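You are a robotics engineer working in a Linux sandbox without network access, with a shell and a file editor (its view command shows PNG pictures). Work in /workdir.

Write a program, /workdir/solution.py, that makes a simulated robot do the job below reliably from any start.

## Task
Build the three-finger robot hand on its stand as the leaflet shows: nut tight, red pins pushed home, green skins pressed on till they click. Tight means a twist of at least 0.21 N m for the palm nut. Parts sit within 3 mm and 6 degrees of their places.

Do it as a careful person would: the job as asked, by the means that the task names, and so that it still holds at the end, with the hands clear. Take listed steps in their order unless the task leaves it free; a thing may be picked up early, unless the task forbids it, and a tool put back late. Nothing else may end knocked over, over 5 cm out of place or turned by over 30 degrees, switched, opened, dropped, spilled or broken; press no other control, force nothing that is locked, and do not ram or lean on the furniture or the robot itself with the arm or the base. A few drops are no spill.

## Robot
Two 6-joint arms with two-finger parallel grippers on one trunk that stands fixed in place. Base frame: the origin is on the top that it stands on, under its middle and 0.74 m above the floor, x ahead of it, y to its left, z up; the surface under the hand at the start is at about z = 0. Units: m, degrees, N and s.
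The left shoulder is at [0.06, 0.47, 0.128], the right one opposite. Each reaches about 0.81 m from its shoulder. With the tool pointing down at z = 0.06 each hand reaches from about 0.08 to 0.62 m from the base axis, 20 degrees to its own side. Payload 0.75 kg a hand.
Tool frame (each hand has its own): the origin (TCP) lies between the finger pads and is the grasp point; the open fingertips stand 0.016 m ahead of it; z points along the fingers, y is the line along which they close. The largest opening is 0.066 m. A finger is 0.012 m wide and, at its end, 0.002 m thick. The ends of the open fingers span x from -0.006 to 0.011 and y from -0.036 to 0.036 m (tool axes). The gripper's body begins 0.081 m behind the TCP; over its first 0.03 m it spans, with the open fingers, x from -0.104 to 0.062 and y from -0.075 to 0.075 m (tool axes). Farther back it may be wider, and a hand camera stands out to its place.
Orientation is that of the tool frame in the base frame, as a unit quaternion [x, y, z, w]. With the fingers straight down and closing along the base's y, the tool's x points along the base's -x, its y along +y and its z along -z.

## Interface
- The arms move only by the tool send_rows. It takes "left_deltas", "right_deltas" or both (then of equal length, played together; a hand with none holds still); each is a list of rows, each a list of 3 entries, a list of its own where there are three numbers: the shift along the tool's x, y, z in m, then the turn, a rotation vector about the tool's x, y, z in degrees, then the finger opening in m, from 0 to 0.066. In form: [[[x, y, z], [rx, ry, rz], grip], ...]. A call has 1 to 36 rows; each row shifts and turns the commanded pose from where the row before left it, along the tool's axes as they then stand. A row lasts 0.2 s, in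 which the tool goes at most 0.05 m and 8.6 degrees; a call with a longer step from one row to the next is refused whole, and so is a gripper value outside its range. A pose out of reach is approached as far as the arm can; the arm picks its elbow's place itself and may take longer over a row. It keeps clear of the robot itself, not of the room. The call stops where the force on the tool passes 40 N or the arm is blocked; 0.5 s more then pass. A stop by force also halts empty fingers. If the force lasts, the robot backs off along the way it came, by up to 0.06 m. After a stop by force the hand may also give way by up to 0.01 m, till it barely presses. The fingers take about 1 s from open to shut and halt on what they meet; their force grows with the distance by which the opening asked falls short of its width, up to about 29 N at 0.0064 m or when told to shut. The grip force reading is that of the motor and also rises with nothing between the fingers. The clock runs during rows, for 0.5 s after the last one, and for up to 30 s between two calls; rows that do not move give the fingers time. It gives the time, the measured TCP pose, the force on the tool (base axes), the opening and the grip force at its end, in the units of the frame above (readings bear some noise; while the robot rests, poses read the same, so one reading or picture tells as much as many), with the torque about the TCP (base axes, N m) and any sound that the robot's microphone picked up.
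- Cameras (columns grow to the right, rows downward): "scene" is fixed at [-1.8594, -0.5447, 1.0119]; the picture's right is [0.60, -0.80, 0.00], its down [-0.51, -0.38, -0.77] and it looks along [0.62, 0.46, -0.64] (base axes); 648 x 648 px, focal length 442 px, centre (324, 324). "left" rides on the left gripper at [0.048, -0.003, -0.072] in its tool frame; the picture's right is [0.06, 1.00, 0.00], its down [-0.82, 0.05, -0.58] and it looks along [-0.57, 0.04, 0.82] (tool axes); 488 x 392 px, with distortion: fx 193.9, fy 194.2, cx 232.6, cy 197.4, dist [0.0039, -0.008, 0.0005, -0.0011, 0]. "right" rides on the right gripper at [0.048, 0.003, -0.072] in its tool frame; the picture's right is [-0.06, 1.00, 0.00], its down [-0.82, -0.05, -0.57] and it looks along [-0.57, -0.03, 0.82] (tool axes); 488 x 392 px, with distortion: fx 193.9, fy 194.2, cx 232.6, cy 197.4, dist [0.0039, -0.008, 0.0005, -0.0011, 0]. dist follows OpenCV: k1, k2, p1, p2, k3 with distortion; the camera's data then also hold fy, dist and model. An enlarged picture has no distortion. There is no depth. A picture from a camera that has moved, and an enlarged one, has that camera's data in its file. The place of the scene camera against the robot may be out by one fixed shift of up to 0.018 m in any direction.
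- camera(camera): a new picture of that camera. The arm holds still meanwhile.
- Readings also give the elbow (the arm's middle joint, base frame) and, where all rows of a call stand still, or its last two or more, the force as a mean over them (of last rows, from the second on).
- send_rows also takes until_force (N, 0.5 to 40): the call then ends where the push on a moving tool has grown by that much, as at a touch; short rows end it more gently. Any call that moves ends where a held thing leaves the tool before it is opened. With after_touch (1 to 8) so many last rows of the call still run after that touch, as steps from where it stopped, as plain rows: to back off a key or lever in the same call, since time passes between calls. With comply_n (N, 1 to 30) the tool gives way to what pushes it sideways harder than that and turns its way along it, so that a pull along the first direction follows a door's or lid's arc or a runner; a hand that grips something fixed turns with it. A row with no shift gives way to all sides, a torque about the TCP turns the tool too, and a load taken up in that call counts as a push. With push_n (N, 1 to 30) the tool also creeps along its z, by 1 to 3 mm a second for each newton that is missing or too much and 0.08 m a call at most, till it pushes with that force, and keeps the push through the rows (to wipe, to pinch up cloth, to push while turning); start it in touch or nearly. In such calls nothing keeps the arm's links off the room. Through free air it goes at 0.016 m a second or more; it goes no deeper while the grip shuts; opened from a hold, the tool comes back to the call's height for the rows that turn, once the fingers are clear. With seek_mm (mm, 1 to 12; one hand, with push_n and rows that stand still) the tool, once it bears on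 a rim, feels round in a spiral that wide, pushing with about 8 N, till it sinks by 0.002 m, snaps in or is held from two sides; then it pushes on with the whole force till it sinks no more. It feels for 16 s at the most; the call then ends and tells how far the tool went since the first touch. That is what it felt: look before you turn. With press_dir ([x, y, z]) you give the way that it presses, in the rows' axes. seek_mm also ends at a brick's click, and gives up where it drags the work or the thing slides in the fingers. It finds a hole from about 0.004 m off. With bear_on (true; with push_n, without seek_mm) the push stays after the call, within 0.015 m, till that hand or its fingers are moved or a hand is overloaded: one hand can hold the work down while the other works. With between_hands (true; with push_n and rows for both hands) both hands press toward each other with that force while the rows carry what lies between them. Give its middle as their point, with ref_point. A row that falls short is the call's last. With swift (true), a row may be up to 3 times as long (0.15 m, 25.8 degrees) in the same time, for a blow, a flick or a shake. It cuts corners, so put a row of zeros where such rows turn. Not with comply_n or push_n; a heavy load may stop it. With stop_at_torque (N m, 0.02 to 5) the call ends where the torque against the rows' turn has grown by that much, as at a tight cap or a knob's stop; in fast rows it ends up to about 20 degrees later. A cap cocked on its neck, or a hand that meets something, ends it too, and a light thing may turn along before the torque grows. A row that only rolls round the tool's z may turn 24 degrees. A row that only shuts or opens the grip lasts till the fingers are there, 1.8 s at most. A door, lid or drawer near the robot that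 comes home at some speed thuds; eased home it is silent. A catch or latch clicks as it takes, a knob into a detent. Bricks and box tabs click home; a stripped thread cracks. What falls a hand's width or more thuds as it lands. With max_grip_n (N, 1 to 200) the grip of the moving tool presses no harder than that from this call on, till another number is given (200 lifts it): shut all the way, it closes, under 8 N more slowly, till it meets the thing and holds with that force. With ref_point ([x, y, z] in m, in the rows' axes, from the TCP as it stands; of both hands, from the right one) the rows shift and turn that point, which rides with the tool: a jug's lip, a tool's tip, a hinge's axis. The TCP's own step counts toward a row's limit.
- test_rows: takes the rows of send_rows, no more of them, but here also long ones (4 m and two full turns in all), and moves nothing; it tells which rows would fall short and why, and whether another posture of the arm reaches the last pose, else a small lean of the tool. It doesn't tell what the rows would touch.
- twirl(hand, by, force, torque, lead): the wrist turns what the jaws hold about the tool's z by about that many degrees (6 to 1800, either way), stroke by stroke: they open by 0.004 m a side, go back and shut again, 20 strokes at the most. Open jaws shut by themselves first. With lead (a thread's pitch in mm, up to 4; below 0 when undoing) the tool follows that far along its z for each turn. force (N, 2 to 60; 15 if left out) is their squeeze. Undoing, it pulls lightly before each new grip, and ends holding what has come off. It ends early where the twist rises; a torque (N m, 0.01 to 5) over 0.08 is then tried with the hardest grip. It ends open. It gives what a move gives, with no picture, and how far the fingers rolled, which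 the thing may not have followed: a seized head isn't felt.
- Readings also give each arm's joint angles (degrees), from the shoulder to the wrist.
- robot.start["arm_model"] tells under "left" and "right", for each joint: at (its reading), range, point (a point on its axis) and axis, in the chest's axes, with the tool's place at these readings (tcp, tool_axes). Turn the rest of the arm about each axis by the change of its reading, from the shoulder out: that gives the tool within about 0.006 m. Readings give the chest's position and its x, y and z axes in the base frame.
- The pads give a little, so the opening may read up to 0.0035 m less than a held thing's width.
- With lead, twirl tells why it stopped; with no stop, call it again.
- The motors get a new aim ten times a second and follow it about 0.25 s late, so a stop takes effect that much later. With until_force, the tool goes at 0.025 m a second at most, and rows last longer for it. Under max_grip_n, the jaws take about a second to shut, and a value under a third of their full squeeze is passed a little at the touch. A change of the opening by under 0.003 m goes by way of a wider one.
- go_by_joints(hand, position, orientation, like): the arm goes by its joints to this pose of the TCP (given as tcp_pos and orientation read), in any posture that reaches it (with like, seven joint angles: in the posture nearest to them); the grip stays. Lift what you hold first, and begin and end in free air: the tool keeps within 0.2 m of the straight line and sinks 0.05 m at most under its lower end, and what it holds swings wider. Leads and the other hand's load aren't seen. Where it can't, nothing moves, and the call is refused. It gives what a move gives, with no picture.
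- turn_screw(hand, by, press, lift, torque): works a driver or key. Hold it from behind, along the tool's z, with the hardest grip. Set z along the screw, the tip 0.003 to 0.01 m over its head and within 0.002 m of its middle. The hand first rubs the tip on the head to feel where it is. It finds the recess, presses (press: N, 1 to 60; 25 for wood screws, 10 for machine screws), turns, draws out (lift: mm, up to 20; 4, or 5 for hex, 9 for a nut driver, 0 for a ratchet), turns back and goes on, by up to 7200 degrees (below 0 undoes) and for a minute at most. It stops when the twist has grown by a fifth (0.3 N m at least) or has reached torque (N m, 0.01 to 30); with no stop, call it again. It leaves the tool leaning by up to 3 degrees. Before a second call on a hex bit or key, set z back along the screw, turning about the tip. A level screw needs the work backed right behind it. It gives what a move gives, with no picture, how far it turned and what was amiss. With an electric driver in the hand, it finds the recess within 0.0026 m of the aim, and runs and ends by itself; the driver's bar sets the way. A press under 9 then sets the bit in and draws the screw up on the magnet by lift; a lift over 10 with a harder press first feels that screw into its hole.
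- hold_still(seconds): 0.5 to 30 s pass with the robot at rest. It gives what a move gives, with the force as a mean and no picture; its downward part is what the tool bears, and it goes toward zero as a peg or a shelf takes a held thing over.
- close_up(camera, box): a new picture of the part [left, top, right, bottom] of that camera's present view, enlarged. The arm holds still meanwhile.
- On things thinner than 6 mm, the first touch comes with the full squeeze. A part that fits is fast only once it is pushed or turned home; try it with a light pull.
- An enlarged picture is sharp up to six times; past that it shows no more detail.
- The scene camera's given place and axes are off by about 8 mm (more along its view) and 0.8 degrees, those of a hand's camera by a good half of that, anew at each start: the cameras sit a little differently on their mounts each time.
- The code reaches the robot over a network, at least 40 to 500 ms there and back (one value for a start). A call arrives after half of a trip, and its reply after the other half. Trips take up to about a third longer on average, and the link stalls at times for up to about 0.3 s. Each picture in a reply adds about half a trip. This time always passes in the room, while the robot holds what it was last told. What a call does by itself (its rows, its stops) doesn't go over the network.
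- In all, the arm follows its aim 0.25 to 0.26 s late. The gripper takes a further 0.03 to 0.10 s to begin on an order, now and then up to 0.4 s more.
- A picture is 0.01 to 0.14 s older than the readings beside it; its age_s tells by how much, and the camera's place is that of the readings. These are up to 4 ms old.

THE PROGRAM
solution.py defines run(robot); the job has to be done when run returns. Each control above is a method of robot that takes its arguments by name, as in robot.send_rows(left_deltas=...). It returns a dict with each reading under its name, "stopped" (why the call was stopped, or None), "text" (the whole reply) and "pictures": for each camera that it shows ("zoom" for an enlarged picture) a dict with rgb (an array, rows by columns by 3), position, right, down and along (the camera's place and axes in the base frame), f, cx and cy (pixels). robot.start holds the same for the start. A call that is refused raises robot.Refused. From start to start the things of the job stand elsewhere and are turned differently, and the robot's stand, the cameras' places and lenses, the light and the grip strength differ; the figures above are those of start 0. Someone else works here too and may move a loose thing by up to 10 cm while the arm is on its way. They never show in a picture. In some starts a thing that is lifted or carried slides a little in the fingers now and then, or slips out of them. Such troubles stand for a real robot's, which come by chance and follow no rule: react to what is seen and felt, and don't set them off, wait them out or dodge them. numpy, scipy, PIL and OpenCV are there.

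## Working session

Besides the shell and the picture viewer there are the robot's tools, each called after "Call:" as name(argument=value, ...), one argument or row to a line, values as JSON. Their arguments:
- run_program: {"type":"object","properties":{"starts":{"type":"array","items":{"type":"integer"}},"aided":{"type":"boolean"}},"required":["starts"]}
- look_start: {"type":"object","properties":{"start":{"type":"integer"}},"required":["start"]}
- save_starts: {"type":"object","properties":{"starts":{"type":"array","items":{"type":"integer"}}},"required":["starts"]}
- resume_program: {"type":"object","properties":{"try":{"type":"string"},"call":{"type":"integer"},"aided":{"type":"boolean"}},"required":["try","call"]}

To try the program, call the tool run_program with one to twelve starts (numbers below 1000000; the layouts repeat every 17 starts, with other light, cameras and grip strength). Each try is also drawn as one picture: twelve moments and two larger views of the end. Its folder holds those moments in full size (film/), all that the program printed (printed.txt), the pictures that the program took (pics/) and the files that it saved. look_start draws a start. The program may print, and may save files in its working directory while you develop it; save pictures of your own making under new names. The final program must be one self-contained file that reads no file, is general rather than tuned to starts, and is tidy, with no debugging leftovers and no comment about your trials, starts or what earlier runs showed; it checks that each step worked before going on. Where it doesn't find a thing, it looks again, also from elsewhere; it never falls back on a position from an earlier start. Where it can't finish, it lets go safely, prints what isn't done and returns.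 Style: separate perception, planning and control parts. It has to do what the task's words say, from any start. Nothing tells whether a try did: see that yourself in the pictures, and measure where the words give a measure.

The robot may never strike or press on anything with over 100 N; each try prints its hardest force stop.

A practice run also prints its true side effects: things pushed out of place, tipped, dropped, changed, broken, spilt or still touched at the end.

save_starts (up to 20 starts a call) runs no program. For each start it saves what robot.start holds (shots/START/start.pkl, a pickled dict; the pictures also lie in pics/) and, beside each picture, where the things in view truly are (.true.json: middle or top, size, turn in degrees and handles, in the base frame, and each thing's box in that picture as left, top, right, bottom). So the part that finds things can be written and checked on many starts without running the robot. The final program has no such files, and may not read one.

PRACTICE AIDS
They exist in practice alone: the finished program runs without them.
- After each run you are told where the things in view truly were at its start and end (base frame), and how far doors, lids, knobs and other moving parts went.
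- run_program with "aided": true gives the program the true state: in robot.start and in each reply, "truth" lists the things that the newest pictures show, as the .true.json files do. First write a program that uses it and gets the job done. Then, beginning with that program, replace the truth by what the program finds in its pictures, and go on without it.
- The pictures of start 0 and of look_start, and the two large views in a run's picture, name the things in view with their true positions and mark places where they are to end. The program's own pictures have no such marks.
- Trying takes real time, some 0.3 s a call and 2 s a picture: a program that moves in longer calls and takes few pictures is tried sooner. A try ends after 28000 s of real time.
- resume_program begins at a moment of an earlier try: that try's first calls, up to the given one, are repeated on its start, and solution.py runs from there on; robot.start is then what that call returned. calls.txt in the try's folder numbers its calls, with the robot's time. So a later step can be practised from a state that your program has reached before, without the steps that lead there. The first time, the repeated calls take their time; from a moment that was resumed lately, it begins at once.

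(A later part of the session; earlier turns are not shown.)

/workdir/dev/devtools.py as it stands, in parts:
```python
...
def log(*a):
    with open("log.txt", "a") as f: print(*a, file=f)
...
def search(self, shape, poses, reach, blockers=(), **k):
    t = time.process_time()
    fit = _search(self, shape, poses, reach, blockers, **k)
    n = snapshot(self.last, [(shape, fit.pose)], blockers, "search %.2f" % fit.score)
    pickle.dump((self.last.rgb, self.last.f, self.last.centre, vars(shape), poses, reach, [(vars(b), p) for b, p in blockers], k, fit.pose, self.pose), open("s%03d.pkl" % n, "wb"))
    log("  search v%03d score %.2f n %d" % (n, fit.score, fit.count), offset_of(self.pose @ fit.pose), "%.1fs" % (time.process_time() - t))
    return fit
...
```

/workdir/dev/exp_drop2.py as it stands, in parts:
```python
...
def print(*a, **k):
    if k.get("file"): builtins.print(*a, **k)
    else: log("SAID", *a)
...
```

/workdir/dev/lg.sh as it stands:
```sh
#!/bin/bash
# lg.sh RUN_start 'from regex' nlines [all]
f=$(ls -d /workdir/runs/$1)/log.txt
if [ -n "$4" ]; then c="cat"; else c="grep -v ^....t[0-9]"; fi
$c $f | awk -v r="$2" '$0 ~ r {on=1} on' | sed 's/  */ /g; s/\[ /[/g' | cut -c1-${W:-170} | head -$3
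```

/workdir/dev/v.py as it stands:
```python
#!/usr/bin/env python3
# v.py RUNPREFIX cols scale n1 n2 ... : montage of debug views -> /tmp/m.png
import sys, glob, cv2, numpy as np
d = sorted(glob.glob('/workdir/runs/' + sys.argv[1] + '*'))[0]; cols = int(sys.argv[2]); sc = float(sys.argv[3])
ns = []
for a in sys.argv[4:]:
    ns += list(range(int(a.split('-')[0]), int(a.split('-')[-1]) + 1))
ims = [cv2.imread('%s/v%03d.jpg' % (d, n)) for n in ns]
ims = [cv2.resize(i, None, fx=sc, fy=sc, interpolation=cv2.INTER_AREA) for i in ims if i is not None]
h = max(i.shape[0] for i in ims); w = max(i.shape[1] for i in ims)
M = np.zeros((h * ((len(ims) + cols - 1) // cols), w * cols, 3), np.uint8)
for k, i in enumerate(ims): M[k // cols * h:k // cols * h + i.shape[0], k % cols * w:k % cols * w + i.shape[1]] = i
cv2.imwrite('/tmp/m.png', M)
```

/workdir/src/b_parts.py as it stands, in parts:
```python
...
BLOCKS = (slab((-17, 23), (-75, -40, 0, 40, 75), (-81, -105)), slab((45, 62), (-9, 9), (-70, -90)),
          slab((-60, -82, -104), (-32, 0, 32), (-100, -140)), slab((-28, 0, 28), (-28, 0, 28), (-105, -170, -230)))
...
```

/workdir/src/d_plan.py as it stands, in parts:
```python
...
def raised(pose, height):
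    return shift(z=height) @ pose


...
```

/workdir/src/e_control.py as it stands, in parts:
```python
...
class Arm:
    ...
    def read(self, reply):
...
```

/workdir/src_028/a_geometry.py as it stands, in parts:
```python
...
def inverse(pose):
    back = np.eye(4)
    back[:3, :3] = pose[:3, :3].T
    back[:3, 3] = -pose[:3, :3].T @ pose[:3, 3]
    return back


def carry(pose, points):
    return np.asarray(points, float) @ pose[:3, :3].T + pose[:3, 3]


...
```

```bash
cd /workdir && cat > dev/slides.py <<'EOF'
import re, glob, sys, numpy as np
for d in sorted(sum([glob.glob('runs/%s_*' % r) for r in sys.argv[1:]], [])):
    L = open(d + '/log.txt').read().split('\n')
    cur = None
    for i, l in enumerate(L):
        if l.startswith('PART'): cur = l.split()[1:4]
        if 'left the tool' in l and l.startswith('    t'): print(d[5:], cur, 'SLIP', l[4:60], re.search(r'row \d+', l).group(0))
        m = re.match(r'  sight (v\d+) x\S+ score (\S+) n (\d+) off \[(.*)\]', l)
        if m and cur and cur[2] == 'held' and float(m.group(2)) > 0.58 and int(m.group(3)) < 420:
            o = np.array(m.group(4).split(), float)
            prev = L[i - 1]
            if (np.abs(o[:3]).max() > 3.5 or np.abs(o[3:]).max() > 6) and prev.startswith('  sight'): print(d[5:], cur, 'SLID', m.group(1), m.group(2), o)
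EOF
python3 dev/slides.py 025 026 028 029 | cut -c1-150
```

```text
025_start112 ['cover', '3', 'held'] SLID v035 0.87 [-0.45 -0.79  0.45 -0.48  0.15 -6.42]
026_start121 ['nut', '4', 'held'] SLIP t495 l rows 3 at [182.49 -32.77  98.1 ] lead [0.   1.38  row 3
026_start121 ['link', '6', 'loose'] SLIP t602 r rows 11 at [ 213.99 -273.92  107.49] lead [0.   0 row 11
026_start122 ['knuckle', '0', 'loose'] SLIP t44 l rows 11 at [ 57.8  277.02  78.94] lead [0.   0.32  row 9
026_start122 ['knuckle', '0', 'loose'] SLIP t98 l rows 9 at [ 58.59 276.14 102.51] lead [0.   0.32 0 row 8
026_start122 ['link', '6', 'loose'] SLIP t933 r rows 11 at [ 208.12 -260.67  105.11] lead [0.   0 row 9
026_start125 ['link', '6', 'loose'] SLIP t595 r rows 11 at [ 227.51 -271.03  108.68] lead [0.   0 row 11
028_start146 ['link', '7', 'loose'] SLIP t695 r rows 11 at [ 222.66 -317.8   108.6 ] lead [0.   0 row 10
028_start149 ['knuckle', '1', 'loose'] SLIP t127 l rows 11 at [ 34.36 222.22  79.12] lead [0.   0.51 row 10
028_start149 ['cover', '3', 'loose'] SLIP t320 l rows 11 at [134.54 258.95  66.71] lead [0.   0.41 row 10
029_start154 ['knuckle', '0', 'held'] SLID v009 0.74 [-0.01 -0.11 -4.71 -0.78  0.13  0.21]
029_start154 ['link', '6', 'loose'] SLIP t724 r rows 11 at [ 226.47 -272.11  108.84] lead [0.   0 row 11
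029_start157 ['link', '5', 'held'] SLID v101 0.80 [ 1.73 -0.15  1.89 -0.21 -8.43 -0.82]
029_start161 ['link', '6', 'held'] SLID v105 0.83 [  0.85   0.7  -11.23   0.24  -0.99  -0.14]
029_start161 ['link', '6', 'held'] SLIP t696 r rows 31 at [145.59  22.33 219.28] lead [0.   1.27 row 28
```

```bash
cd /workdir && for n in 154 155 156 158 160; do echo == $n; grep -E "^(DROP|  TRUE|SPOT|SAID|RESULT)" runs/029_start$n/log.txt | cut -c1-110 | awk '{k=$0; sub(/v[0-9]+.*/,"",k); if (k==p) c++; else {if (c) print "    (+" c " more)"; c=0; print}; p=k}' | awk '/^DROP/{buf=""} {buf=buf "\n" $0} /^RESULT.*FAIL/{print buf}' | head -60; done
```

```text
== 154

DROP pin low tilt 19
  TRUE hinge pin [195. -43.  70.] -166.0 93
  TRUE hinge pin [ 149. -270.   26.] -63.0 180
  TRUE hinge pin [ 166. -330.   14.] -91.0 90
SAID pin: DROP low
SPOT v129 score 0.56 n 138 [ 163.05 -273.94   16.12] lean 110 looks 4 10.3s
    (+8 more)
SAID pin: it is nowhere to be seen
SPOT v165 score 0.53 n 120 [ 152.55 -284.03   12.31] lean 90 looks 4 10.8s
    (+8 more)
SAID pin: it is nowhere to be seen
SPOT v202 score 0.56 n 103 [ 151.93 -283.88    8.42] lean 84 looks 4 11.2s
    (+8 more)
SAID pin: it is nowhere to be seen
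SPOT v239 score 0.53 n 120 [ 163.67 -272.05   13.29] lean 90 looks 4 8.1s
    (+8 more)
SAID pin: it is nowhere to be seen
SPOT v276 score 0.55 n 106 [ 138.42 -272.34   10.34] lean 92 looks 4 8.6s
    (+7 more)
SAID pin: it is not in its place
SPOT v311 score 0.56 n 120 [ 152.76 -284.15   11.14] lean 89 looks 4 8.7s
    (+8 more)
SAID pin: it is nowhere to be seen
SPOT v347 score 0.58 n 120 [ 138.49 -277.05   13.78] lean 90 looks 4 10.0s
    (+7 more)
SAID pin: it is not in its place
SPOT v382 score 0.55 n 138 [ 163.29 -274.29   18.48] lean 119 looks 4 9.1s
    (+8 more)
SAID pin: it is nowhere to be seen
SPOT v418 score 0.50 n 138 [ 163.75 -274.34   16.19] lean 101 looks 4 10.6s
    (+6 more)
SAID pin: it is not in its place
SPOT v449 score 0.54 n 138 [ 163.15 -268.95   18.67] lean 101 looks 4 10.3s
    (+6 more)
SAID pin: it is not in its place
SPOT v481 score 0.55 n 120 [ 163.6  -274.99   18.5 ] lean 92 looks 4 10.6s
    (+8 more)
SAID pin: it is nowhere to be seen
SPOT v519 score 0.60 n 118 [ 161.58 -264.49   13.81] lean 90 looks 4 12.0s
    (+8 more)
SAID pin: it is nowhere to be seen
RESULT pin/low:FAIL 2004s

DROP core over tilt 20
  TRUE sensor core [150. -98. 140.] -87.0 17
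SAID core: DROP over
SAID core: the stand had to be found anew
    (+11 more)
RESULT core/over:FAIL 402s
== 155

DROP nut way tilt 13
  TRUE palm nut [180.  19.  62.] -94.0 0
SAID nut: DROP way
SAID nut: a kit or the stand is not to be seen
    (+11 more)
RESULT nut/way:FAIL 282s

DROP pin way tilt 27
  TRUE hinge pin [ 285. -197.    7.] -142.0 90
SAID pin: DROP way
SAID pin: the stand had to be found anew
    (+11 more)
RESULT pin/way:FAIL 389s

DROP skin low tilt 11
  TRUE fingertip skin [233. -22. 151.] -173.0 0
  TRUE fingertip skin [166. -14. 151.] -97.0 0
  TRUE fingertip skin [  64. -354.   17.] -169.0 90
SAID skin: DROP low
SPOT v257 score 0.95 n 79 [  58.76 -353.74   17.9 ] lean 90 looks 1 1.7s
SAID skin: no grasp is within reach
    (+1 more)
SPOT v264 score 0.96 n 79 [  58.2  -353.65   18.19] lean 90 looks 1 1.5s
SAID skin: no grasp is within reach
    (+2 more)
SPOT v271 score 0.96 n 79 [  58.12 -354.15   18.01] lean 90 looks 1 1.5s
SAID skin: no grasp is within reach
    (+2 more)
SPOT v278 score 0.96 n 79 [  58.35 -354.19   17.96] lean 90 looks 1 1.4s
SAID skin: no grasp is within reach
    (+2 more)
SPOT v285 score 0.96 n 79 [  58.59 -354.23   18.39] lean 90 looks 1 1.9s
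SAID skin: no grasp is within reach
RESULT skin/low:FAIL 179s
== 156

DROP nut over tilt 22
  TRUE palm nut [138.   2.  83.] -91.0 40
SAID nut: DROP over
SAID nut: a kit or the stand is not to be seen
    (+11 more)
RESULT nut/over:FAIL 311s

DROP core low tilt 28
  TRUE sensor core [ 124. -355.   17.] -167.0 105
SAID core: DROP low
SPOT v192 score 0.80 n 142 [ 126.68 -354.31   18.7 ] lean 107 looks 1 3.5s
SAID core: no grasp is within reach
    (+1 more)
SPOT v199 score 0.85 n 141 [ 126.8  -355.08   18.86] lean 107 looks 1 3.5s
SAID core: no grasp is within reach
    (+2 more)
SPOT v206 score 0.84 n 140 [ 127.11 -354.5    20.78] lean 107 looks 1 4.1s
SAID core: no grasp is within reach
    (+2 more)
SPOT v213 score 0.84 n 144 [ 126.96 -354.68   20.45] lean 107 looks 1 3.1s
SAID core: no grasp is within reach
    (+2 more)
SPOT v220 score 0.84 n 144 [ 127.13 -354.88   19.15] lean 107 looks 1 4.1s
SAID core: no grasp is within reach
RESULT core/low:FAIL 205s
== 158

DROP nut low tilt 19
  TRUE palm nut [141. 108.  21.] -179.0 90
SAID nut: DROP low
SAID nut: a kit or the stand is not to be seen
    (+11 more)
RESULT nut/low:FAIL 280s

DROP pin over tilt 27
  TRUE hinge pin [ 37. -35.  20.] -72.0 175
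SAID pin: DROP over
SAID pin: the stand had to be found anew
    (+11 more)
RESULT pin/over:FAIL 372s

DROP core way tilt 13
  TRUE sensor core [234. -99.   9.] -75.0 105
SAID core: DROP way
SPOT v213 score 0.83 n 135 [226.36 -96.21  12.2 ] lean 103 looks 1 3.7s
SAID core: no grasp is within reach
    (+1 more)
SAID core: the stand had to be found anew
    (+9 more)
RESULT core/way:FAIL 340s
== 160

DROP skin low tilt 21
  TRUE fingertip skin [241. -46. 151.] -90.0 0
  TRUE fingertip skin [208.  10. 151.] 149.0 0
  TRUE fingertip skin [  71. -333.   22.] -80.0 58
SAID skin: DROP low
SPOT v192 score 0.98 n 75 [  67.4  -330.16   27.38] lean 51 looks 2 5.4s
SAID skin: no grasp is within reach
    (+1 more)
SPOT v199 score 1.00 n 75 [  67.26 -330.83   27.59] lean 52 looks 1 2.7s
SAID skin: no grasp is within reach
    (+2 more)
SPOT v206 score 0.99 n 74 [  67.27 -330.89   26.65] lean 53 looks 1 3.2s
SAID skin: no grasp is within reach
    (+2 more)
SPOT v213 score 1.00 n 74 [  66.96 -331.08   26.55] lean 52 looks 1 2.5s
SAID skin: no grasp is within reach
    (+2 more)
SPOT v220 score 1.00 n 75 [  66.77 -331.     26.55] lean 53 looks 1 2.1s
SAID skin: no grasp is within reach
RESULT skin/low:FAIL 190s
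```

```bash
cd /workdir && W=200 dev/lg.sh 029_start161 'DROP core' 60 all | sed -n 14,48p
```

```text
 t1740 r rows 29 at [84.03 -305.71 217.92] lead [0.15 0.14 -0.09 0.05 0.09 0.09] F [0.9 -0.2 0. ] gap 65.6 tw -0.03 
 sight v221 x1.9 score 0.85 n 1076 off [0.05 0.45 -0.4 -0.06 0.06 0.1 ]
 sight v222 x5.9 score 0.33 n 77 off [-0.32 4.28 0.05 0.03 -0.02 -0. ]
SPOT v223 score 0.83 n 145 [69.14 -290.3 18.62] lean 106 looks 1 3.1s
PART core 13 loose t1740 call 791
 t1757 r rows 39 at [63.49 -289.83 74.45] lead [-0.13 -0.4 0.27 -0.14 -0.01 0.05] F [-1.7 -1. -0.3] gap 29.6 tw 0.06 
 sight v225 x4.3 score 0.83 n 117 off [1.77 -0.74 1.31 -0.3 -0.66 -0.1 ]
 EXTRA 795 {'stopped in row 6 (right hand)': 'the force on the tool passed its limit at 46 N (the readings are from after the stop); the commanded pose is now the measured one'}
 t1759 r rows 11 at [64.66 -287.44 56.59] lead [0. 0.39 0.37 0. 0. 0. ] F [0.7 1. -2.2] gap 28.8 tw 0.04 stopped in row 6 (right hand): the force on the tool passed its limit at 46 N (the readings are
TROUBLE in take_hold a move was stopped: stopped in row 6 (right hand): the force on the tool passed its limit at 46 N (the readings are from after the stop); the commanded pose is now the measured on
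TROUBLE in fetch a move was stopped: stopped in row 6 (right hand): the force on the tool passed its limit at 46 N (the readings are from after the stop); the commanded pose is now the measured one
SAID core: a move was stopped: stopped in row 6 (right hand): the force on the tool passed its limit at 46 N (the readings are from after the stop); the commanded pose is now the measured one
PART core 13 loose t1759 call 795
 t1775 r rows 55 at [56.99 -289.26 72.25] lead [-0.24 0.24 0.51 -0.45 -0.05 0.29] F [-0.9 -0.1 0.2] gap 30.0 tw 0.04 stops so far: 1, the hardest at 46 N
 sight v226 x5.9 score 0.64 n 130 off [0.71 -1.05 0.74 -0.24 0.09 -0.07]
 EXTRA 799 {'stopped in row 7 (right hand)': 'the force on the tool passed its limit at 40 N (the readings are from after the stop); the commanded pose is now the measured one'}
 t1778 r rows 10 at [59.9 -287.91 51.98] lead [0. 0.39 0.37 0. 0. 0. ] F [-2.7 -2.2 2.8] gap 33.8 tw 0.11 stopped in row 7 (right hand): the force on the tool passed its limit at 40 N (the readings ar
TROUBLE in take_hold a move was stopped: stopped in row 7 (right hand): the force on the tool passed its limit at 40 N (the readings are from after the stop); the commanded pose is now the measured on
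TROUBLE in fetch a move was stopped: stopped in row 7 (right hand): the force on the tool passed its limit at 40 N (the readings are from after the stop); the commanded pose is now the measured one
SAID core: a move was stopped: stopped in row 7 (right hand): the force on the tool passed its limit at 40 N (the readings are from after the stop); the commanded pose is now the measured one
PART core 13 lost t1778 call 799
 t1787 r rows 39 at [131.11 -257.67 291.23] lead [0.41 0.19 0.48 -0.59 -0.35 0.44] F [0. 1.8 0.6] gap 29.4 tw -0.00 stops so far: 2, the hardest at 46 N
 search v227 score 0.78 n 953 [107.36 -271.95 0.55 -1.11 -0.51 -93.75] 1.1s
 t1793 r rows 17 at [131.01 -245.13 188.38] lead [-0.18 -0.07 0.1 -0. -0.16 -0.04] F [0.7 0.3 -1.2] gap 29.4 tw 0.00 stops so far: 2, the hardest at 46 N
 sight v228 x1.9 score 0.74 n 971 off [-0.57 0.38 -0.58 -0.03 0.26 0.15]
 t1800 r rows 29 at [148.72 -291.15 168.68] lead [0. 0.47 -0.13 -0.1 -0.13 0.1 ] F [0.4 -2.9 -2.5] gap 29.4 tw -0.02 stops so far: 2, the hardest at 46 N
 sight v229 x1.5 score 0.80 n 824 off [-0.15 -0.02 -0.17 0.18 0.09 -0.06]
 t1801 r rows 1 at [148.73 -290.94 168.79] lead [-0.02 0.09 0.01 -0.1 -0.04 0.01] F [-0.5 -1.8 -1.9] gap 66.0 tw -0.02 stops so far: 2, the hardest at 46 N
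 t1808 r rows 27 at [94.87 -265.32 216.67] lead [0.13 -0.38 0.01 0.04 0.17 -0.01] F [0.9 -1.9 -3.3] gap 66.0 tw 0.03 stops so far: 2, the hardest at 46 N
 sight v230 x1.9 score 0.80 n 1065 off [0.06 0.41 -0.09 -0.16 0.18 0.14]
 sight v231 x5.8 score 0.36 n 83 off [-0.15 1.28 0.07 0.08 0.02 0. ]
SPOT v232 score 0.83 n 146 [69.96 -289.54 19.98] lean 103 looks 1 2.4s
PART core 13 loose t1808 call 812
 t1821 r rows 34 at [65.87 -290.02 77.12] lead [-0.22 0.16 0.03 -0.23 -0.03 -0.05] F [-1.5 0.2 -0.9] gap 30.0 tw 0.03 stops so far: 2, the hardest at 46 N
 sight v234 x4.4 score 0.75 n 124 off [2.61 -0.06 2.45 0.21 1.47 0.05]
```

```bash
cd /workdir && grep -E "^END" runs/029_start159/log.txt | cut -c1-90; grep -E "^(PART pin|HOLD|INSPECT|SPOT|DROP)" runs/029_start159/log.txt | sed -n '/PART pin/,$p' | head -24 | cut -c1-150
```

```text
END palm stand [144. -23.  42.] -89.0 0
END palm cover [144. -23.  62.] -89.0 0
END finger link [182. -23.  94.] 1.0 0
END finger link [125.   9.  94.] -59.0 0
END hinge pin [120.   6.  70.] 117.0 93
END knuckle [126. -56.  61.] -119.0 0
END finger link [126. -56.  94.] 61.0 0
END hinge pin [131. -59.  70.] 62.0 93
END sensor core [125. -55. 136.] -150.0 0
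END palm nut [144. -23.  80.] -111.0 0
END fingertip skin [125. -55. 151.] -105.0 0
END finger kit board [ 149. -278.   15.] -90.0 0
END backdrop cloth [324. 408.  20.] None None
END knuckle kit board [ 87. 223.   8.] -76.0 0
END robot hand leaflet [473. -41. 133.] -98.0 0
PART pin 8 loose t1069 call 483
HOLD True held [ -4.2    0.    14.56 -79.16  79.49 -61.99] gap 11.7 22.4 lean 14 base 110 [ 79.82  -1.55 136.16 -23.43  45.85  92.95]
PART pin 8 held t1112 call 495
PART pin 8 placed t1330 call 614
INSPECT [ 0.32  0.15  0.7  -0.41 -0.15  0.  ]
PART pin 9 loose t1330 call 616
HOLD True held [ -4.37   0.    13.89 -78.98  79.62 -62.07] gap 11.7 23.2 lean 14 base 50 [ 76.38 -12.27 148.05 -23.79  43.8   90.23]
DROP pin low tilt 21
PART pin 9 lost t1367 call 631
SPOT v139 score 0.84 n 116 [ 167.05 -292.38   12.29] lean 90 looks 1 3.5s
PART pin 9 loose t1396 call 643
HOLD True held [ -4.22  -0.    14.89 139.08   6.14 108.91] gap 11.7 23.1 lean 14 base 36 [ 76.47 -14.73 150.16 -23.77  46.09  97.22]
PART pin 9 held t1427 call 653
PART pin 9 placed t1470 call 675
INSPECT [-0.54  0.07  0.45 -0.32 -0.3  -0.  ]
PART pin 10 loose t1470 call 677
HOLD True held [ -4.03  -0.    15.6  -87.25  73.64 -68.51] gap 11.7 22.7 lean 17 base 4 [ 74.38 -16.72 152.58 -24.49  52.95  86.8 ]
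PART pin 10 held t1500 call 688
PART pin 10 placed t1549 call 713
INSPECT [-0.51  0.13  0.82 -0.48 -0.42  0.  ]
HOLD True held [   3.06   -0.     19.64  127.09 -127.2    -0.15] gap 17.5 23.2 lean 0 base 105 [ 77.63  -3.6  134.49  -4.07  50.64  77.14]
DROP core low tilt 27
SPOT v163 score 0.84 n 136 [  92.58 -178.67   17.18] lean 91 looks 1 3.6s
HOLD True held [   9.06   -0.     17.1    -0.39 -131.47   -0.16] gap 17.5 23.3 lean 42 base 99 [103.57  -6.03 156.88 -98.15  28.87 -48.07]
```

```bash
cd /workdir && cat dev/lib.py | head -30; cat > /tmp/a.py <<'EOF'
import sys; sys.path.insert(0,'/workdir/dev')
from lib import *
import pickle
np.set_printoptions(precision=0, suppress=True, linewidth=200)
for n in (225,226,234):
    d = pickle.load(open('/workdir/runs/029_start161/s%03d.pkl'%n,'rb'))
    cam = d[-1]
    mount = inverse(d[6][0][1])
    tool = cam @ inverse(mount)
    print(n, tool[:3,3], 'z', (tool[:3,2]*100), 'x', tool[:3,0]*100)
    for b in BLOCKS:
        p = carry(raised(tool,-20), b); print('   ', p[p[:,2].argsort()[:3]].ravel(), 'minx', p[p[:,0].argmin()])
EOF
python3 /tmp/a.py; python3 dev/v.py 029_start161 2 0.8 223-226
```

```text
import glob, os, pickle, sys
import numpy as np, cv2
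np.set_printoptions(precision=2, suppress=True, linewidth=200)
_src = ''.join(open(f).read() for f in sorted(glob.glob('/workdir/src/*.py')))
exec(compile(_src, 'src', 'exec'), globals())

def cam_pose(p):
    T = np.eye(4)
    T[:3, :3] = Rotation.from_matrix(np.array([p['right'], p['down'], p['along']]).T).as_matrix()
    T[:3, 3] = np.array(p['position']) * 1000
    return T

def overlay(pic, items, scale=2, blockers=(), gain=1.0, crop=None):
    im = np.clip(255 * (pic.rgb / 255.) ** (1 / gain), 0, 255).astype(np.uint8)
    im = cv2.resize(im, None, fx=scale, fy=scale, interpolation=cv2.INTER_CUBIC)
    for k, (shape, pose) in enumerate(items):
        others = [it for j, it in enumerate(items) if j != k] + list(blockers)
        pts, px, nr = edges_in(pic, pose, *visible_edges(shape, pose, others))
        if not len(pts): continue
        d, t = pic.crossings(px, nr, 2)
        ok = ((np.abs(d) < 1) & (t > 0.25)).any(1)
        for (u, v), o in zip((px + 0.5) * scale - 0.5, ok):
            cv2.circle(im, (int(round(u * 16)), int(round(v * 16))), 14, (0, 255, 0) if o else (255, 0, 255), -1, cv2.LINE_AA, 4)
    if crop is not None:
        im = im[int(crop[1]*scale):int(crop[3]*scale), int(crop[0]*scale):int(crop[2]*scale)]
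    return im[::-1, ::-1]

def sheet(ims, cols=2, out='/tmp/m.png', labels=None):
    h = max(i.shape[0] for i in ims); w = max(i.shape[1] for i in ims)
    rows = (len(ims) + cols - 1) // cols
225 [  63. -290.   74.] z [ 67.   3. -74.] x [-74.  -3. -67.]
    [ -11. -218.   99.   -9. -253.   99.   -8. -293.   99.] minx [ -27. -218.  117.]
    [ -30. -285.   65.  -29. -303.   65.  -17. -284.   76.] minx [ -43. -285.   80.]
    [  40. -258.  169.   41. -290.  169.   43. -322.  169.] minx [  13. -259.  199.]
    [ -29. -266.  114.  -28. -294.  114.  -26. -321.  114.] minx [-112. -269.  207.]
226 [  57. -289.   72.] z [ 66.   3. -75.] x [75.  3. 66.]
    [  -6. -367.  102.   -7. -332.  102.   -9. -292.  102.] minx [ -28. -218.  120.]
    [  45. -299.  134.   44. -281.  135.   58. -299.  146.] minx [  31. -282.  150.]
    [ -86. -328.   58.  -87. -296.   59.  -88. -264.   59.] minx [-115. -265.   89.]
    [ -32. -321.  112.  -33. -293.  113.  -35. -265.  113.] minx [-117. -269.  207.]
234 [  66. -290.   77.] z [ 57.   3. -82.] x [-82.  -4. -57.]
    [   5. -368.  110.    3. -333.  110.    1. -294.  111.] minx [ -17. -219.  130.]
    [ -24. -304.   79.  -25. -286.   79.  -10. -303.   89.] minx [ -37. -286.   96.]
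    [  60. -323.  173.   58. -291.  173.   56. -259.  174.] minx [  34. -260.  206.]
    [ -15. -322.  127.  -17. -294.  127.  -18. -267.  127.] minx [ -90. -270.  230.]
```

View /tmp/m.png

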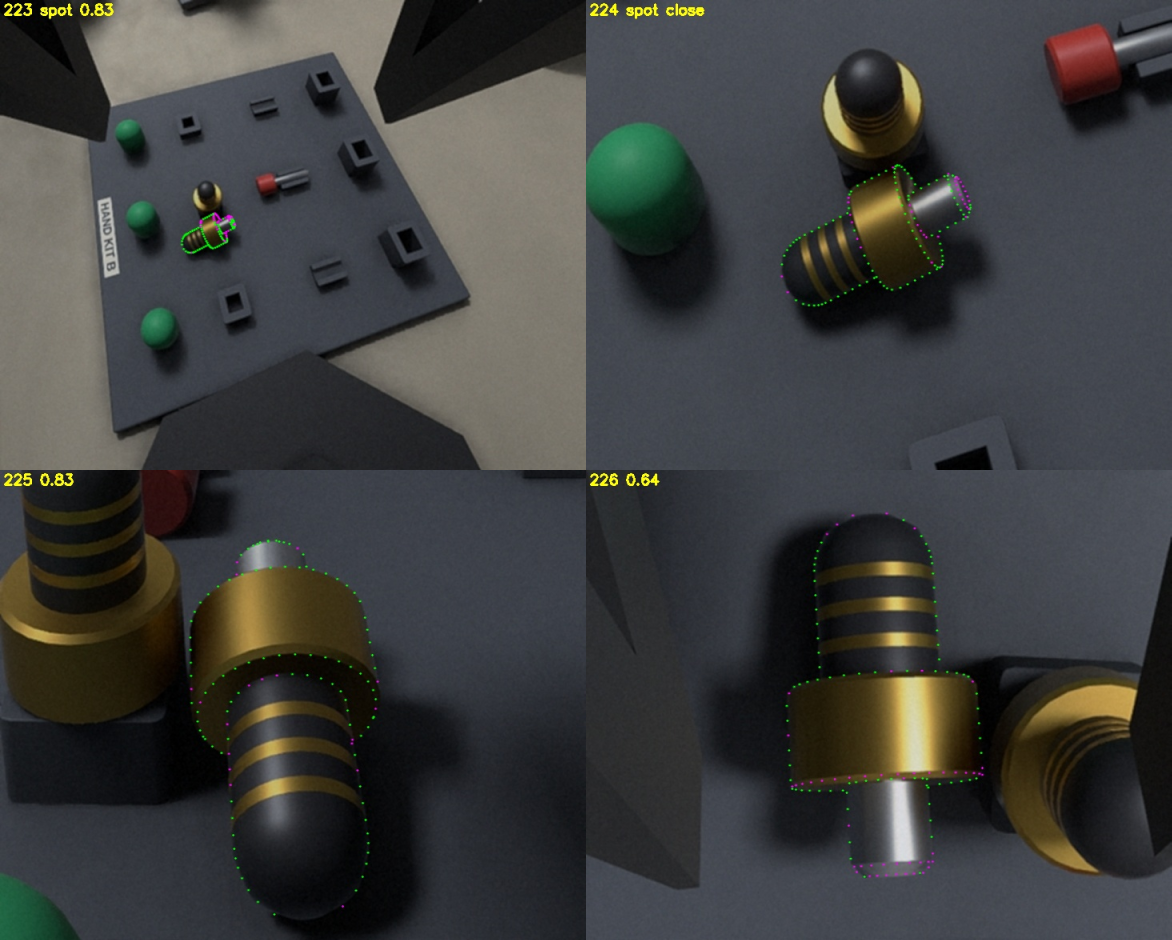

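```bash
cd /workdir && W=150 dev/lg.sh 029_start159 'PART pin 8 held' 150 | grep -v "^ settled\|^LOWER" | head -70
```

```text
PART pin 8 held t1112 call 495
 sight v115 x5.9 score 1.00 n 76 off [0.03 0. -0.49 0.08 -0.08 0. ]
 sight v116 x2.0 score 0.80 n 679 off [0.07 -0.61 0.52 -0.52 -0.17 0.24]
 sight v117 x6.0 score 0.99 n 76 off [0.01 0.18 -0. 0.05 -0.13 -0. ]
 sight v118 x1.8 score 0.82 n 551 off [-0.29 0.32 -0.33 0.13 0.07 0.1 ]
 sight v119 x5.9 score 0.77 n 44 off [-0.07 0.52 -0. -0.02 0.22 0.19]
PLAY [0.09 0.53] 0.19
AIMED gap 32.4 beside [0.77 0.04 0.55] lean 15 room 8.5 strain 8.0 stand [139.02 -18.65] 2.7 scale [0.83 0.89 1.05 0.78 1.18 0.7 ]
MISS gap 27.0 beside [1.98 0.1 1.16]
 sight v120 x5.9 score 0.88 n 76 off [-0.02 -0.81 0.26 -5.07 0.25 0. ]
 sight v121 x5.3 score 0.92 n 74 off [-0. -0.89 0.26 -5.38 0.21 0.01]
 sight v122 x1.8 score 0.80 n 547 off [0.23 -0.06 -0.18 0.07 -0.11 0.06]
 sight v123 x6.0 score 0.79 n 48 off [0.11 0.4 0. 0.35 0.17 0.35]
PLAY [0.23 0.15] 0.35
AIMED gap 33.9 beside [0.81 0.03 -4.71] lean 15 room 10.8 strain 7.9 stand [139.11 -18.71] 2.7 scale [0.83 0.87 1.04 0.83 1.18 0.78]
MISS gap 28.2 beside [-0.98 -0.05 0.32]
 sight v124 x6.0 score 0.95 n 74 off [-0.02 -0.66 0.35 -5.12 -0.02 0. ]
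 sight v125 x5.9 score 0.88 n 74 off [-0.01 -0.64 0.48 -5.5 -0.03 0.01]
 sight v126 x1.9 score 0.85 n 536 off [0.07 0.23 0.03 0.14 -0.05 0.1 ]
 sight v127 x5.9 score 0.75 n 48 off [0.03 0.44 0. 0.39 0.19 0.32]
PLAY [0.17 0.16] 0.32
AIMED gap 35.4 beside [0.42 0. -5.93] lean 17 room 11.6 strain 108.8 stand [139.1 -18.6] 2.7 scale [0.83 0.87 1.01 0.83 1.13 0.78]
MISS gap 29.1 beside [-1.39 -0.09 -4.99]
 sight v128 x6.0 score 0.89 n 74 off [0.04 -0.02 0.12 -0.35 -0.37 0. ]
 sight v129 x1.9 score 0.84 n 550 off [0.08 -0.02 0.07 0.11 -0.16 -0.15]
 sight v130 x6.0 score 0.82 n 50 off [0.07 0.39 0.01 0.62 0.02 0.36]
PLAY [0.08 -0.06] 0.36
AIMED gap 37.3 beside [0.56 0.02 -4.28] lean 16 room 11.2 strain 108.8 stand [139.1 -18.62] 2.7 scale [0.83 0.88 0.97 0.83 1.02 0.7 ]
ENTER gap 16.4 beside [-0.14 -0.01 -0.21]
PRESS gap 5.2 beside [0.24 0.01 0.47] []
PART pin 8 placed t1330 call 614
 sight v131 x2.2 score 0.77 n 903 off [-0.64 0.52 -0.36 0.37 0.18 -0.2 ]
 sight v132 x6.0 score 0.71 n 75 off [0.32 0.15 0.7 -0.41 -0.15 0. ]
INSPECT [0.32 0.15 0.7 -0.41 -0.15 0. ]
CHECKPOINT 08 616
PART pin 9 loose t1330 call 616
 sight v133 x6.0 score 0.89 n 112 off [-1.11 0.26 -0.28 0.07 0.05 -0. ]
HOLD True held [-4.37 0. 13.89 -78.98 79.62 -62.07] gap 11.7 23.2 lean 14 base 50 [76.38 -12.27 148.05 -23.79 43.8 90.23]
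DROP pin low tilt 21
 EXTRA 631 {'taken': ''}
 TRUE hinge pin [168. -297. 14.] 83.0 90
SAID pin: DROP low
PART pin 9 lost t1367 call 631
 search v134 score 0.82 n 1111 [146.01 -271.79 0.88 -0.95 -0.4 -89.31] 1.3s
 sight v135 x1.9 score 0.81 n 1065 off [0.97 0.95 -0.77 0.21 0.12 0.02]
 sight v136 x1.6 score 0.80 n 907 off [0.19 0.35 -0.01 -0. -0.03 0.08]
 sight v137 x2.0 score 0.81 n 1118 off [-0.1 0.2 -0.15 0.08 -0.04 0.03]
 sight v138 x5.9 score 0.31 n 83 off [-3.9 -5.49 0.43 -0. 0.02 -0. ]
SPOT v139 score 0.84 n 116 [167.05 -292.38 12.29] lean 90 looks 1 3.5s
PART pin 9 loose t1396 call 643
 sight v141 x5.9 score 0.86 n 113 off [-1.85 -0.86 -0.22 -0.03 0.07 -0. ]
HOLD True held [-4.22 -0. 14.89 139.08 6.14 108.91] gap 11.7 23.1 lean 14 base 36 [76.47 -14.73 150.16 -23.77 46.09 97.22]
PART pin 9 held t1427 call 653
 sight v142 x5.9 score 0.96 n 76 off [-0.21 0.05 -0.04 0.51 0.02 -0. ]
 sight v143 x1.8 score 0.76 n 686 off [0.05 -0.92 -0.78 -0.46 0.32 -0.43]
 sight v144 x6.0 score 0.98 n 76 off [-0.2 -0.03 0.2 -0.05 0.05 -0. ]
 sight v145 x1.6 score 0.86 n 539 off [0.27 0.23 0.31 0.29 -0.14 0.23]
 sight v146 x6.0 score 0.87 n 46 off [-0.27 0.44 0. 0.3 0.22 -0.21]
PLAY [-0.14 -0.22] -0.21
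AIMED gap 34.7 beside [-0.26 0.41 0.16] lean 15 room 7.8 strain 1.7 stand [138.76 -18.97] 2.2 scale [0.73 0.83 1.04 0.72 1.08 0.65]
ENTER gap 14.5 beside [-0.37 0.61 1.2 ]
PRESS gap 5.4 beside [0. 0. 0.48] []
PART pin 9 placed t1470 call 675
 sight v147 x1.9 score 0.71 n 1007 off [-0.74 0.36 -0.19 -0.14 0.34 0.03]
 sight v148 x6.0 score 0.71 n 74 off [-0.54 0.07 0.45 -0.32 -0.3 -0. ]
INSPECT [-0.54 0.07 0.45 -0.32 -0.3 -0. ]
CHECKPOINT 09 677
RESULT pin/low:ok 140s
PART pin 10 loose t1470 call 677
 sight v149 x5.9 score 0.88 n 114 off [-0.21 0.34 -0.31 0.16 -0.13 0. ]
```

```bash
cd /workdir && cat > dev/stats.py <<'EOF'
import re, glob, sys, collections, numpy as np
T = collections.defaultdict(list)
for d in sorted(sum([glob.glob('runs/%s_*' % r) for r in sys.argv[1:]], [])):
    cur = None
    for l in open(d + '/log.txt'):
        if l.startswith('PART'):
            w = l.split()
            if cur and cur[2] == 'held': T[cur[0] + cur[1]].append((n, d[5:8] + d[-4:], int(w[4][1:]) - t))
            cur, t, n = w[1:4], int(w[4][1:]), 0
        if l.startswith('LOWER'): n += 1
for k, v in T.items():
    v.sort(reverse=True); print(k, 'n', len(v), 'mean lowers %.1f' % np.mean([x[0] for x in v]), 'mean s %.0f' % np.mean([x[2] for x in v]), v[:4])
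EOF
python3 dev/stats.py 028 029
```

```text
Traceback (most recent call last):
  File "/workdir/dev/stats.py", line 8, in <module>
    if cur and cur[2] == 'held': T[cur[0] + cur[1]].append((n, d[5:8] + d[-4:], int(w[4][1:]) - t))
                                                                                ~~~^^^^^^^^^^
ValueError: invalid literal for int() with base 10: 'eld'
```

```bash
cd /workdir && sed -i 's/w = l.split()/w = l.replace("ill held", "ill").split()/' dev/stats.py && python3 dev/stats.py 028 029; W=150 dev/lg.sh 029_start159 'sight v119' 60 all
```

```text
knuckle0 n 20 mean lowers 2.8 mean s 46 [(8, '029t156', 89), (6, '029t158', 64), (4, '028t153', 54), (4, '028t150', 52)]
knuckle1 n 20 mean lowers 2.2 mean s 33 [(6, '029t155', 66), (2, '029t161', 29), (2, '029t160', 34), (2, '029t159', 28)]
knuckle2 n 20 mean lowers 3.0 mean s 45 [(9, '029t161', 88), (4, '029t158', 41), (4, '029t155', 53), (4, '028t151', 68)]
cover3 n 23 mean lowers 6.6 mean s 68 [(12, '029t157', 126), (12, '029t155', 86), (12, '028t153', 117), (12, '028t143', 78)]
nut4 n 16 mean lowers 1.4 mean s 187 [(4, '028t151', 209), (3, '028t147', 177), (2, '028t148', 205), (1, '029t160', 176)]
link5 n 20 mean lowers 2.1 mean s 28 [(3, '029t157', 49), (3, '028t147', 29), (2, '029t161', 26), (2, '029t160', 24)]
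link6 n 20 mean lowers 2.0 mean s 31 [(4, '029t156', 59), (2, '029t160', 28), (2, '029t159', 32), (2, '029t158', 27)]
link7 n 20 mean lowers 2.3 mean s 32 [(7, '029t161', 58), (3, '028t151', 40), (2, '029t160', 30), (2, '029t159', 46)]
pin8 n 19 mean lowers 3.5 mean s 67 [(11, '029t159', 218), (8, '029t158', 126), (6, '029t161', 125), (5, '028t144', 93)]
pin9 n 17 mean lowers 2.3 mean s 44 [(5, '028t148', 61), (3, '029t160', 36), (3, '028t145', 47), (2, '029t159', 43)]
pin10 n 20 mean lowers 2.0 mean s 44 [(2, '029t161', 47), (2, '029t160', 39), (2, '029t159', 49), (2, '029t158', 38)]
core11 n 19 mean lowers 2.1 mean s 26 [(3, '028t151', 35), (2, '029t161', 26), (2, '029t160', 26), (2, '029t159', 34)]
core12 n 19 mean lowers 2.1 mean s 30 [(4, '029t158', 35), (2, '029t160', 30), (2, '029t159', 29), (2, '029t157', 37)]
core13 n 19 mean lowers 2.0 mean s 27 [(2, '029t160', 26), (2, '029t159', 30), (2, '029t158', 23), (2, '029t157', 31)]
skin14 n 19 mean lowers 2.1 mean s 28 [(3, '028t142', 30), (2, '029t161', 23), (2, '029t160', 24), (2, '029t159', 28)]
skin15 n 19 mean lowers 2.2 mean s 30 [(4, '028t150', 40), (3, '029t156', 33), (2, '029t160', 26), (2, '029t159', 31)]
skin16 n 17 mean lowers 1.8 mean s 26 [(2, '029t159', 28), (2, '029t158', 25), (2, '029t157', 31), (2, '028t153', 26)]
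 sight v119 x5.9 score 0.77 n 44 off [-0.07 0.52 -0. -0.02 0.22 0.19]
PLAY [0.09 0.53] 0.19
AIMED gap 32.4 beside [0.77 0.04 0.55] lean 15 room 8.5 strain 8.0 stand [139.02 -18.65] 2.7 scale [0.83 0.89 1.05 0.78 1.18 0.7 ]
 t1127 r rows 6 at [175.22 32.12 80.2 ] lead [-0.01 -0.25 -0.03 -0.07 -0.03 -0.17] F [0.2 4.3 -1.2] gap 11.7 tw 0.00 
 t1129 r rows 4 at [175.71 32.42 84.94] lead [0.04 0.48 -0.39 -0.07 0.29 -0.12] F [-1.1 -7. -2.4] gap 11.7 tw 0.01 
 t1131 r rows 4 at [175.62 32.01 84.1 ] lead [0. 0.22 -0.1 0.01 -0.06 -0.13] F [-0.4 0.4 -0.3] gap 11.7 tw 0.03 
 t1132 r rows 4 at [175.93 33.41 81.61] lead [0. -0.33 0.46 0.01 -0.08 -0.13] F [1.4 5.5 -0.1] gap 11.7 tw 0.06 
 settled at 28.0 gap 29.0 beside [0.29 0.01 -0.95]
 t1135 r rows 7 at [175.22 29.08 81.04] lead [-0.21 -1.45 0.84 -0.17 0.13 -0.09] F [3.7 25.8 -0.1] gap 11.7 tw 0.01 
LOWER to 15 gap 24.8 beside [-0.52 -0.03 -1.78]
 t1137 r rows 5 at [175.67 32.25 83.17] lead [0.07 0.16 0.12 -0.01 -0.14 0.14] F [2. 7.3 2.2] gap 11.7 tw 0.02 
 settled at 28.0 gap 28.0 beside [0.37 0.02 0.25]
 t1139 r rows 7 at [175.41 28.81 81.8 ] lead [-0.19 -1.22 0.61 -0.18 0.56 -0.06] F [4.6 26.7 0. ] gap 11.7 tw -0.07 
LOWER to 15 gap 24.6 beside [-0.19 -0.01 -1.27]
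 t1141 r rows 5 at [175.86 31.78 82.32] lead [0.1 -0.04 0.16 -0.05 -0.24 -0.08] F [-1.4 -5.6 -2.3] gap 11.7 tw -0.01 
 t1143 r rows 5 at [176.62 31.53 83.39] lead [0.17 0.25 -0.35 -0.17 0.09 0.03] F [-1.9 -6.7 -2.5] gap 11.7 tw 0.02 
 t1145 r rows 4 at [176.84 31.7 85.14] lead [0.1 0.15 0.17 0.08 -0.35 0.01] F [-3.7 -16.3 -3.9] gap 11.7 tw 0.04 
 t1146 r rows 4 at [176.63 31.33 82.35] lead [0.13 0.05 -0.21 -0.04 -0.06 0.01] F [-3.5 -12.6 -4.7] gap 11.7 tw 0.04 
 settled at 28.0 gap 26.8 beside [0.63 0.03 -0.29]
 t1149 r rows 8 at [176.19 28.18 83.38] lead [-0.24 -1.34 1.09 -0.05 0.24 -0.2 ] F [5.9 27.7 0.1] gap 11.7 tw -0.02 
LOWER to 15 gap 23.9 beside [0.22 0.01 0.1 ]
 t1151 r rows 5 at [177.44 31.35 84.16] lead [0.12 0.13 -0.1 0.15 -0.09 0.22] F [-3. -14.3 -3.8] gap 11.7 tw -0.02 
MISS gap 27.0 beside [1.98 0.1 1.16]
 t1153 r rows 8 at [176.52 37.56 80.91] lead [0.11 0.1 -0.51 0.11 0.3 0.1 ] F [0.1 0.8 -0.4] gap 11.7 tw -0.02 
 settled at 34.0 gap 33.1 beside [1.14 0.05 -1.54]
 sight v120 x5.9 score 0.88 n 76 off [-0.02 -0.81 0.26 -5.07 0.25 0. ]
 sight v121 x5.3 score 0.92 n 74 off [-0. -0.89 0.26 -5.38 0.21 0.01]
 sight v122 x1.8 score 0.80 n 547 off [0.23 -0.06 -0.18 0.07 -0.11 0.06]
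 sight v123 x6.0 score 0.79 n 48 off [0.11 0.4 0. 0.35 0.17 0.35]
PLAY [0.23 0.15] 0.35
AIMED gap 33.9 beside [0.81 0.03 -4.71] lean 15 room 10.8 strain 7.9 stand [139.11 -18.71] 2.7 scale [0.83 0.87 1.04 0.83 1.18 0.78]
 t1159 r rows 8 at [176.62 32.02 84.4 ] lead [0.11 0.33 -0.3 0.04 -0.03 0.11] F [-3.2 -15. -4.2] gap 11.7 tw 0.03 
 t1161 r rows 4 at [176. 32.72 82.31] lead [0.04 0.11 -0.27 0.01 0.16 0.01] F [3.2 13.8 2.7] gap 11.7 tw 0.04 
 t1163 r rows 4 at [176.49 32.04 80.58] lead [0.09 0.2 -0.8 0.06 0.45 0.05] F [4.1 16.5 3.1] gap 11.7 tw 0.00 
 t1165 r rows 4 at [175.71 32.22 80.99] lead [0.03 0.01 -0.38 -0.02 0.12 -0.01] F [-2.4 -9.3 -4.1] gap 11.7 tw 0.04 
 t1166 r rows 4 at [175.73 33. 85.33] lead [0.02 0.17 0.23 -0.04 -0.23 -0.07] F [2.6 10. 1.8] gap 11.7 tw 0.02 
 t1168 r rows 4 at [175.69 32.43 81.51] lead [0.04 0.15 -0.53 -0.06 0.28 -0.02] F [-3.3 -12.5 -4.2] gap 11.7 tw 0.05 
 t1170 r rows 4 at [175.83 32.52 82.02] lead [0.07 -0.09 0.03 -0.1 -0.13 0.03] F [3.5 13.9 2.1] gap 11.7 tw 0.01 
 settled at 28.0 gap 27.8 beside [0.18 0. -1.35]
 t1172 r rows 6 at [175.01 28.84 83.37] lead [-0.29 -0.57 -0.33 -0.15 1.39 -0.18] F [5.9 30.1 1.3] gap 11.7 tw 0.03 
LOWER to 15 gap 24.2 beside [-0.72 -0.04 0.03]
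 t1174 r rows 6 at [175.78 32.68 87.52] lead [0.11 0.27 0.34 -0.01 -0.29 0.16] F [-2.7 -11.5 -2.5] gap 11.7 tw 0.05 
 t1176 r rows 4 at [176.11 32.11 82.66] lead [0.04 0.57 -0.99 0.11 0.53 0.05] F [-3.5 -16. -3.4] gap 11.7 tw -0.01 
 settled at 28.0 gap 27.4 beside [0.6 0.03 -0.29]
 t1178 r rows 6 at [175.1 28.95 82.89] lead [-0.22 -0.79 0.06 -0.24 1.02 -0.06] F [1.7 8.6 -3.5] gap 11.7 tw -0.10 
LOWER to 15 gap 24.3 beside [-0.55 -0.03 -0.07]
 t1180 r rows 6 at [175.24 32.01 82.12] lead [0.08 -0.03 -0.13 -0.08 -0.04 -0. ] F [-1.8 -7.9 -2.9] gap 11.7 tw -0.01 
 t1182 r rows 4 at [175.54 33.32 82.37] lead [-0.03 -0.1 0.07 0.09 0.06 -0.09] F [2.5 11.2 1. ] gap 11.7 tw 0.04 
 t1184 r rows 4 at [175.01 32.02 82.97] lead [-0.03 0.46 -0.92 0.01 0.4 -0.13] F [-2.1 -1.6 -1.7] gap 11.7 tw 0.05 
 t1185 r rows 4 at [174.93 32.71 84.59] lead [-0.05 0.32 -0.3 -0.02 0.07 -0.13] F [0.8 2.6 0.6] gap 11.7 tw 0.05 
 settled at 28.0 gap 28.1 beside [-0.5 -0.02 0.66]
 t1187 r rows 6 at [175.03 28.84 82.85] lead [-0.19 -1.28 0.75 -0.33 0.72 0.03] F [2.8 16.8 -2.2] gap 11.7 tw -0.00 
LOWER to 15 gap 24.1 beside [-0.55 -0.03 -0.63]
 t1189 r rows 5 at [174.77 32.81 83.72] lead [0.01 -0.25 0.63 -0.05 -0.49 -0.28] F [-3.1 -14.2 -3.4] gap 11.7 tw 0.04 
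MISS gap 28.2 beside [-0.98 -0.05 0.32]
 t1191 r rows 5 at [176.15 38.47 79.35] lead [0.13 0.15 -0.93 -0.09 0.7 0.01] F [3.9 17.1 1.3] gap 11.7 tw -0.01 
 t1193 r rows 4 at [176.27 37.95 81.2 ] lead [0.07 0.29 -0.85 0.15 0.45 -0.07] F [3. 9. 0.9] gap 11.7 tw 0.02 
 t1194 r rows 4 at [175.7 39.13 81.35] lead [0.06 -0.24 0.22 -0.08 -0.06 0.08] F [4.1 16.3 2.3] gap 11.7 tw 0.03 
 settled at 34.0 gap 34.9 beside [0.56 0.02 -3.04]
 sight v124 x6.0 score 0.95 n 74 off [-0.02 -0.66 0.35 -5.12 -0.02 0. ]
```

```bash
cd /workdir && cat > dev/standmove.py <<'EOF'
import re, glob, sys, numpy as np
L = {0:(183,-51),1:(159,-57),2:(197,-37),3:(140,-10),4:(135,-40),5:(192,-32),6:(144,-24),7:(208,-26),8:(167,-10),9:(172,-10),10:(177,-67),11:(148,-42),12:(158,-47),13:(156,-22),14:(142,-37),15:(152,-42),16:(195,-25)}
for d in sorted(sum([glob.glob('runs/%s_*' % r) for r in sys.argv[1:]], [])):
    t = open(d + '/log.txt').read(); n = int(d.split('start')[1])
    m = re.search(r'END palm stand \[(.*?)\]', t)
    mv = np.array(m.group(1).split(), float)[:2] - L[n % 17] if m else None
    anew = t.count('TROUBLE in fit the stand had') + t.count('TROUBLE in finish the stand had'); nip = re.findall(r'PART (\w+ \d+) loose[^\n]*\n(?:(?!PART).*\n)*?TROUBLE in fetch it is not in its place', t)
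    if mv is None or np.abs(mv).max() > 4 or anew or nip: print(d[5:], mv, 'anew', anew, nip[:3])
EOF
python3 dev/standmove.py 023 025 026 028 029; ls runs | grep 008; cat runs/008*/printed.txt | tail -12 | cut -c1-200
```

```text
023_start11 [0. 0.] anew 1 []
023_start13 [-2.  6.] anew 0 []
023_start7 [-1.  4.] anew 3 []
023_start9 [0. 0.] anew 2 []
025_start100 None anew 0 []
025_start101 None anew 0 []
025_start102 None anew 0 []
025_start103 None anew 0 []
025_start109 None anew 0 []
025_start112 None anew 0 []
026_start100 [0. 0.] anew 1 []
026_start122 [0. 0.] anew 0 ['knuckle 0', 'knuckle 0']
028_start142 None anew 0 ['skin 16']
028_start143 None anew 0 []
028_start144 None anew 0 []
028_start145 None anew 0 []
028_start146 None anew 0 []
028_start147 None anew 0 []
028_start148 None anew 0 []
028_start149 None anew 0 []
028_start150 None anew 0 []
028_start151 None anew 0 []
028_start152 None anew 0 []
028_start153 None anew 0 []
029_start154 [ 1. -1.] anew 0 ['knuckle 1', 'pin 9', 'pin 9']
008_start0
```

```bash
cd /workdir && python3 dev/v.py 029_start161 2 0.8 43-46
```

```text
(no output)
```

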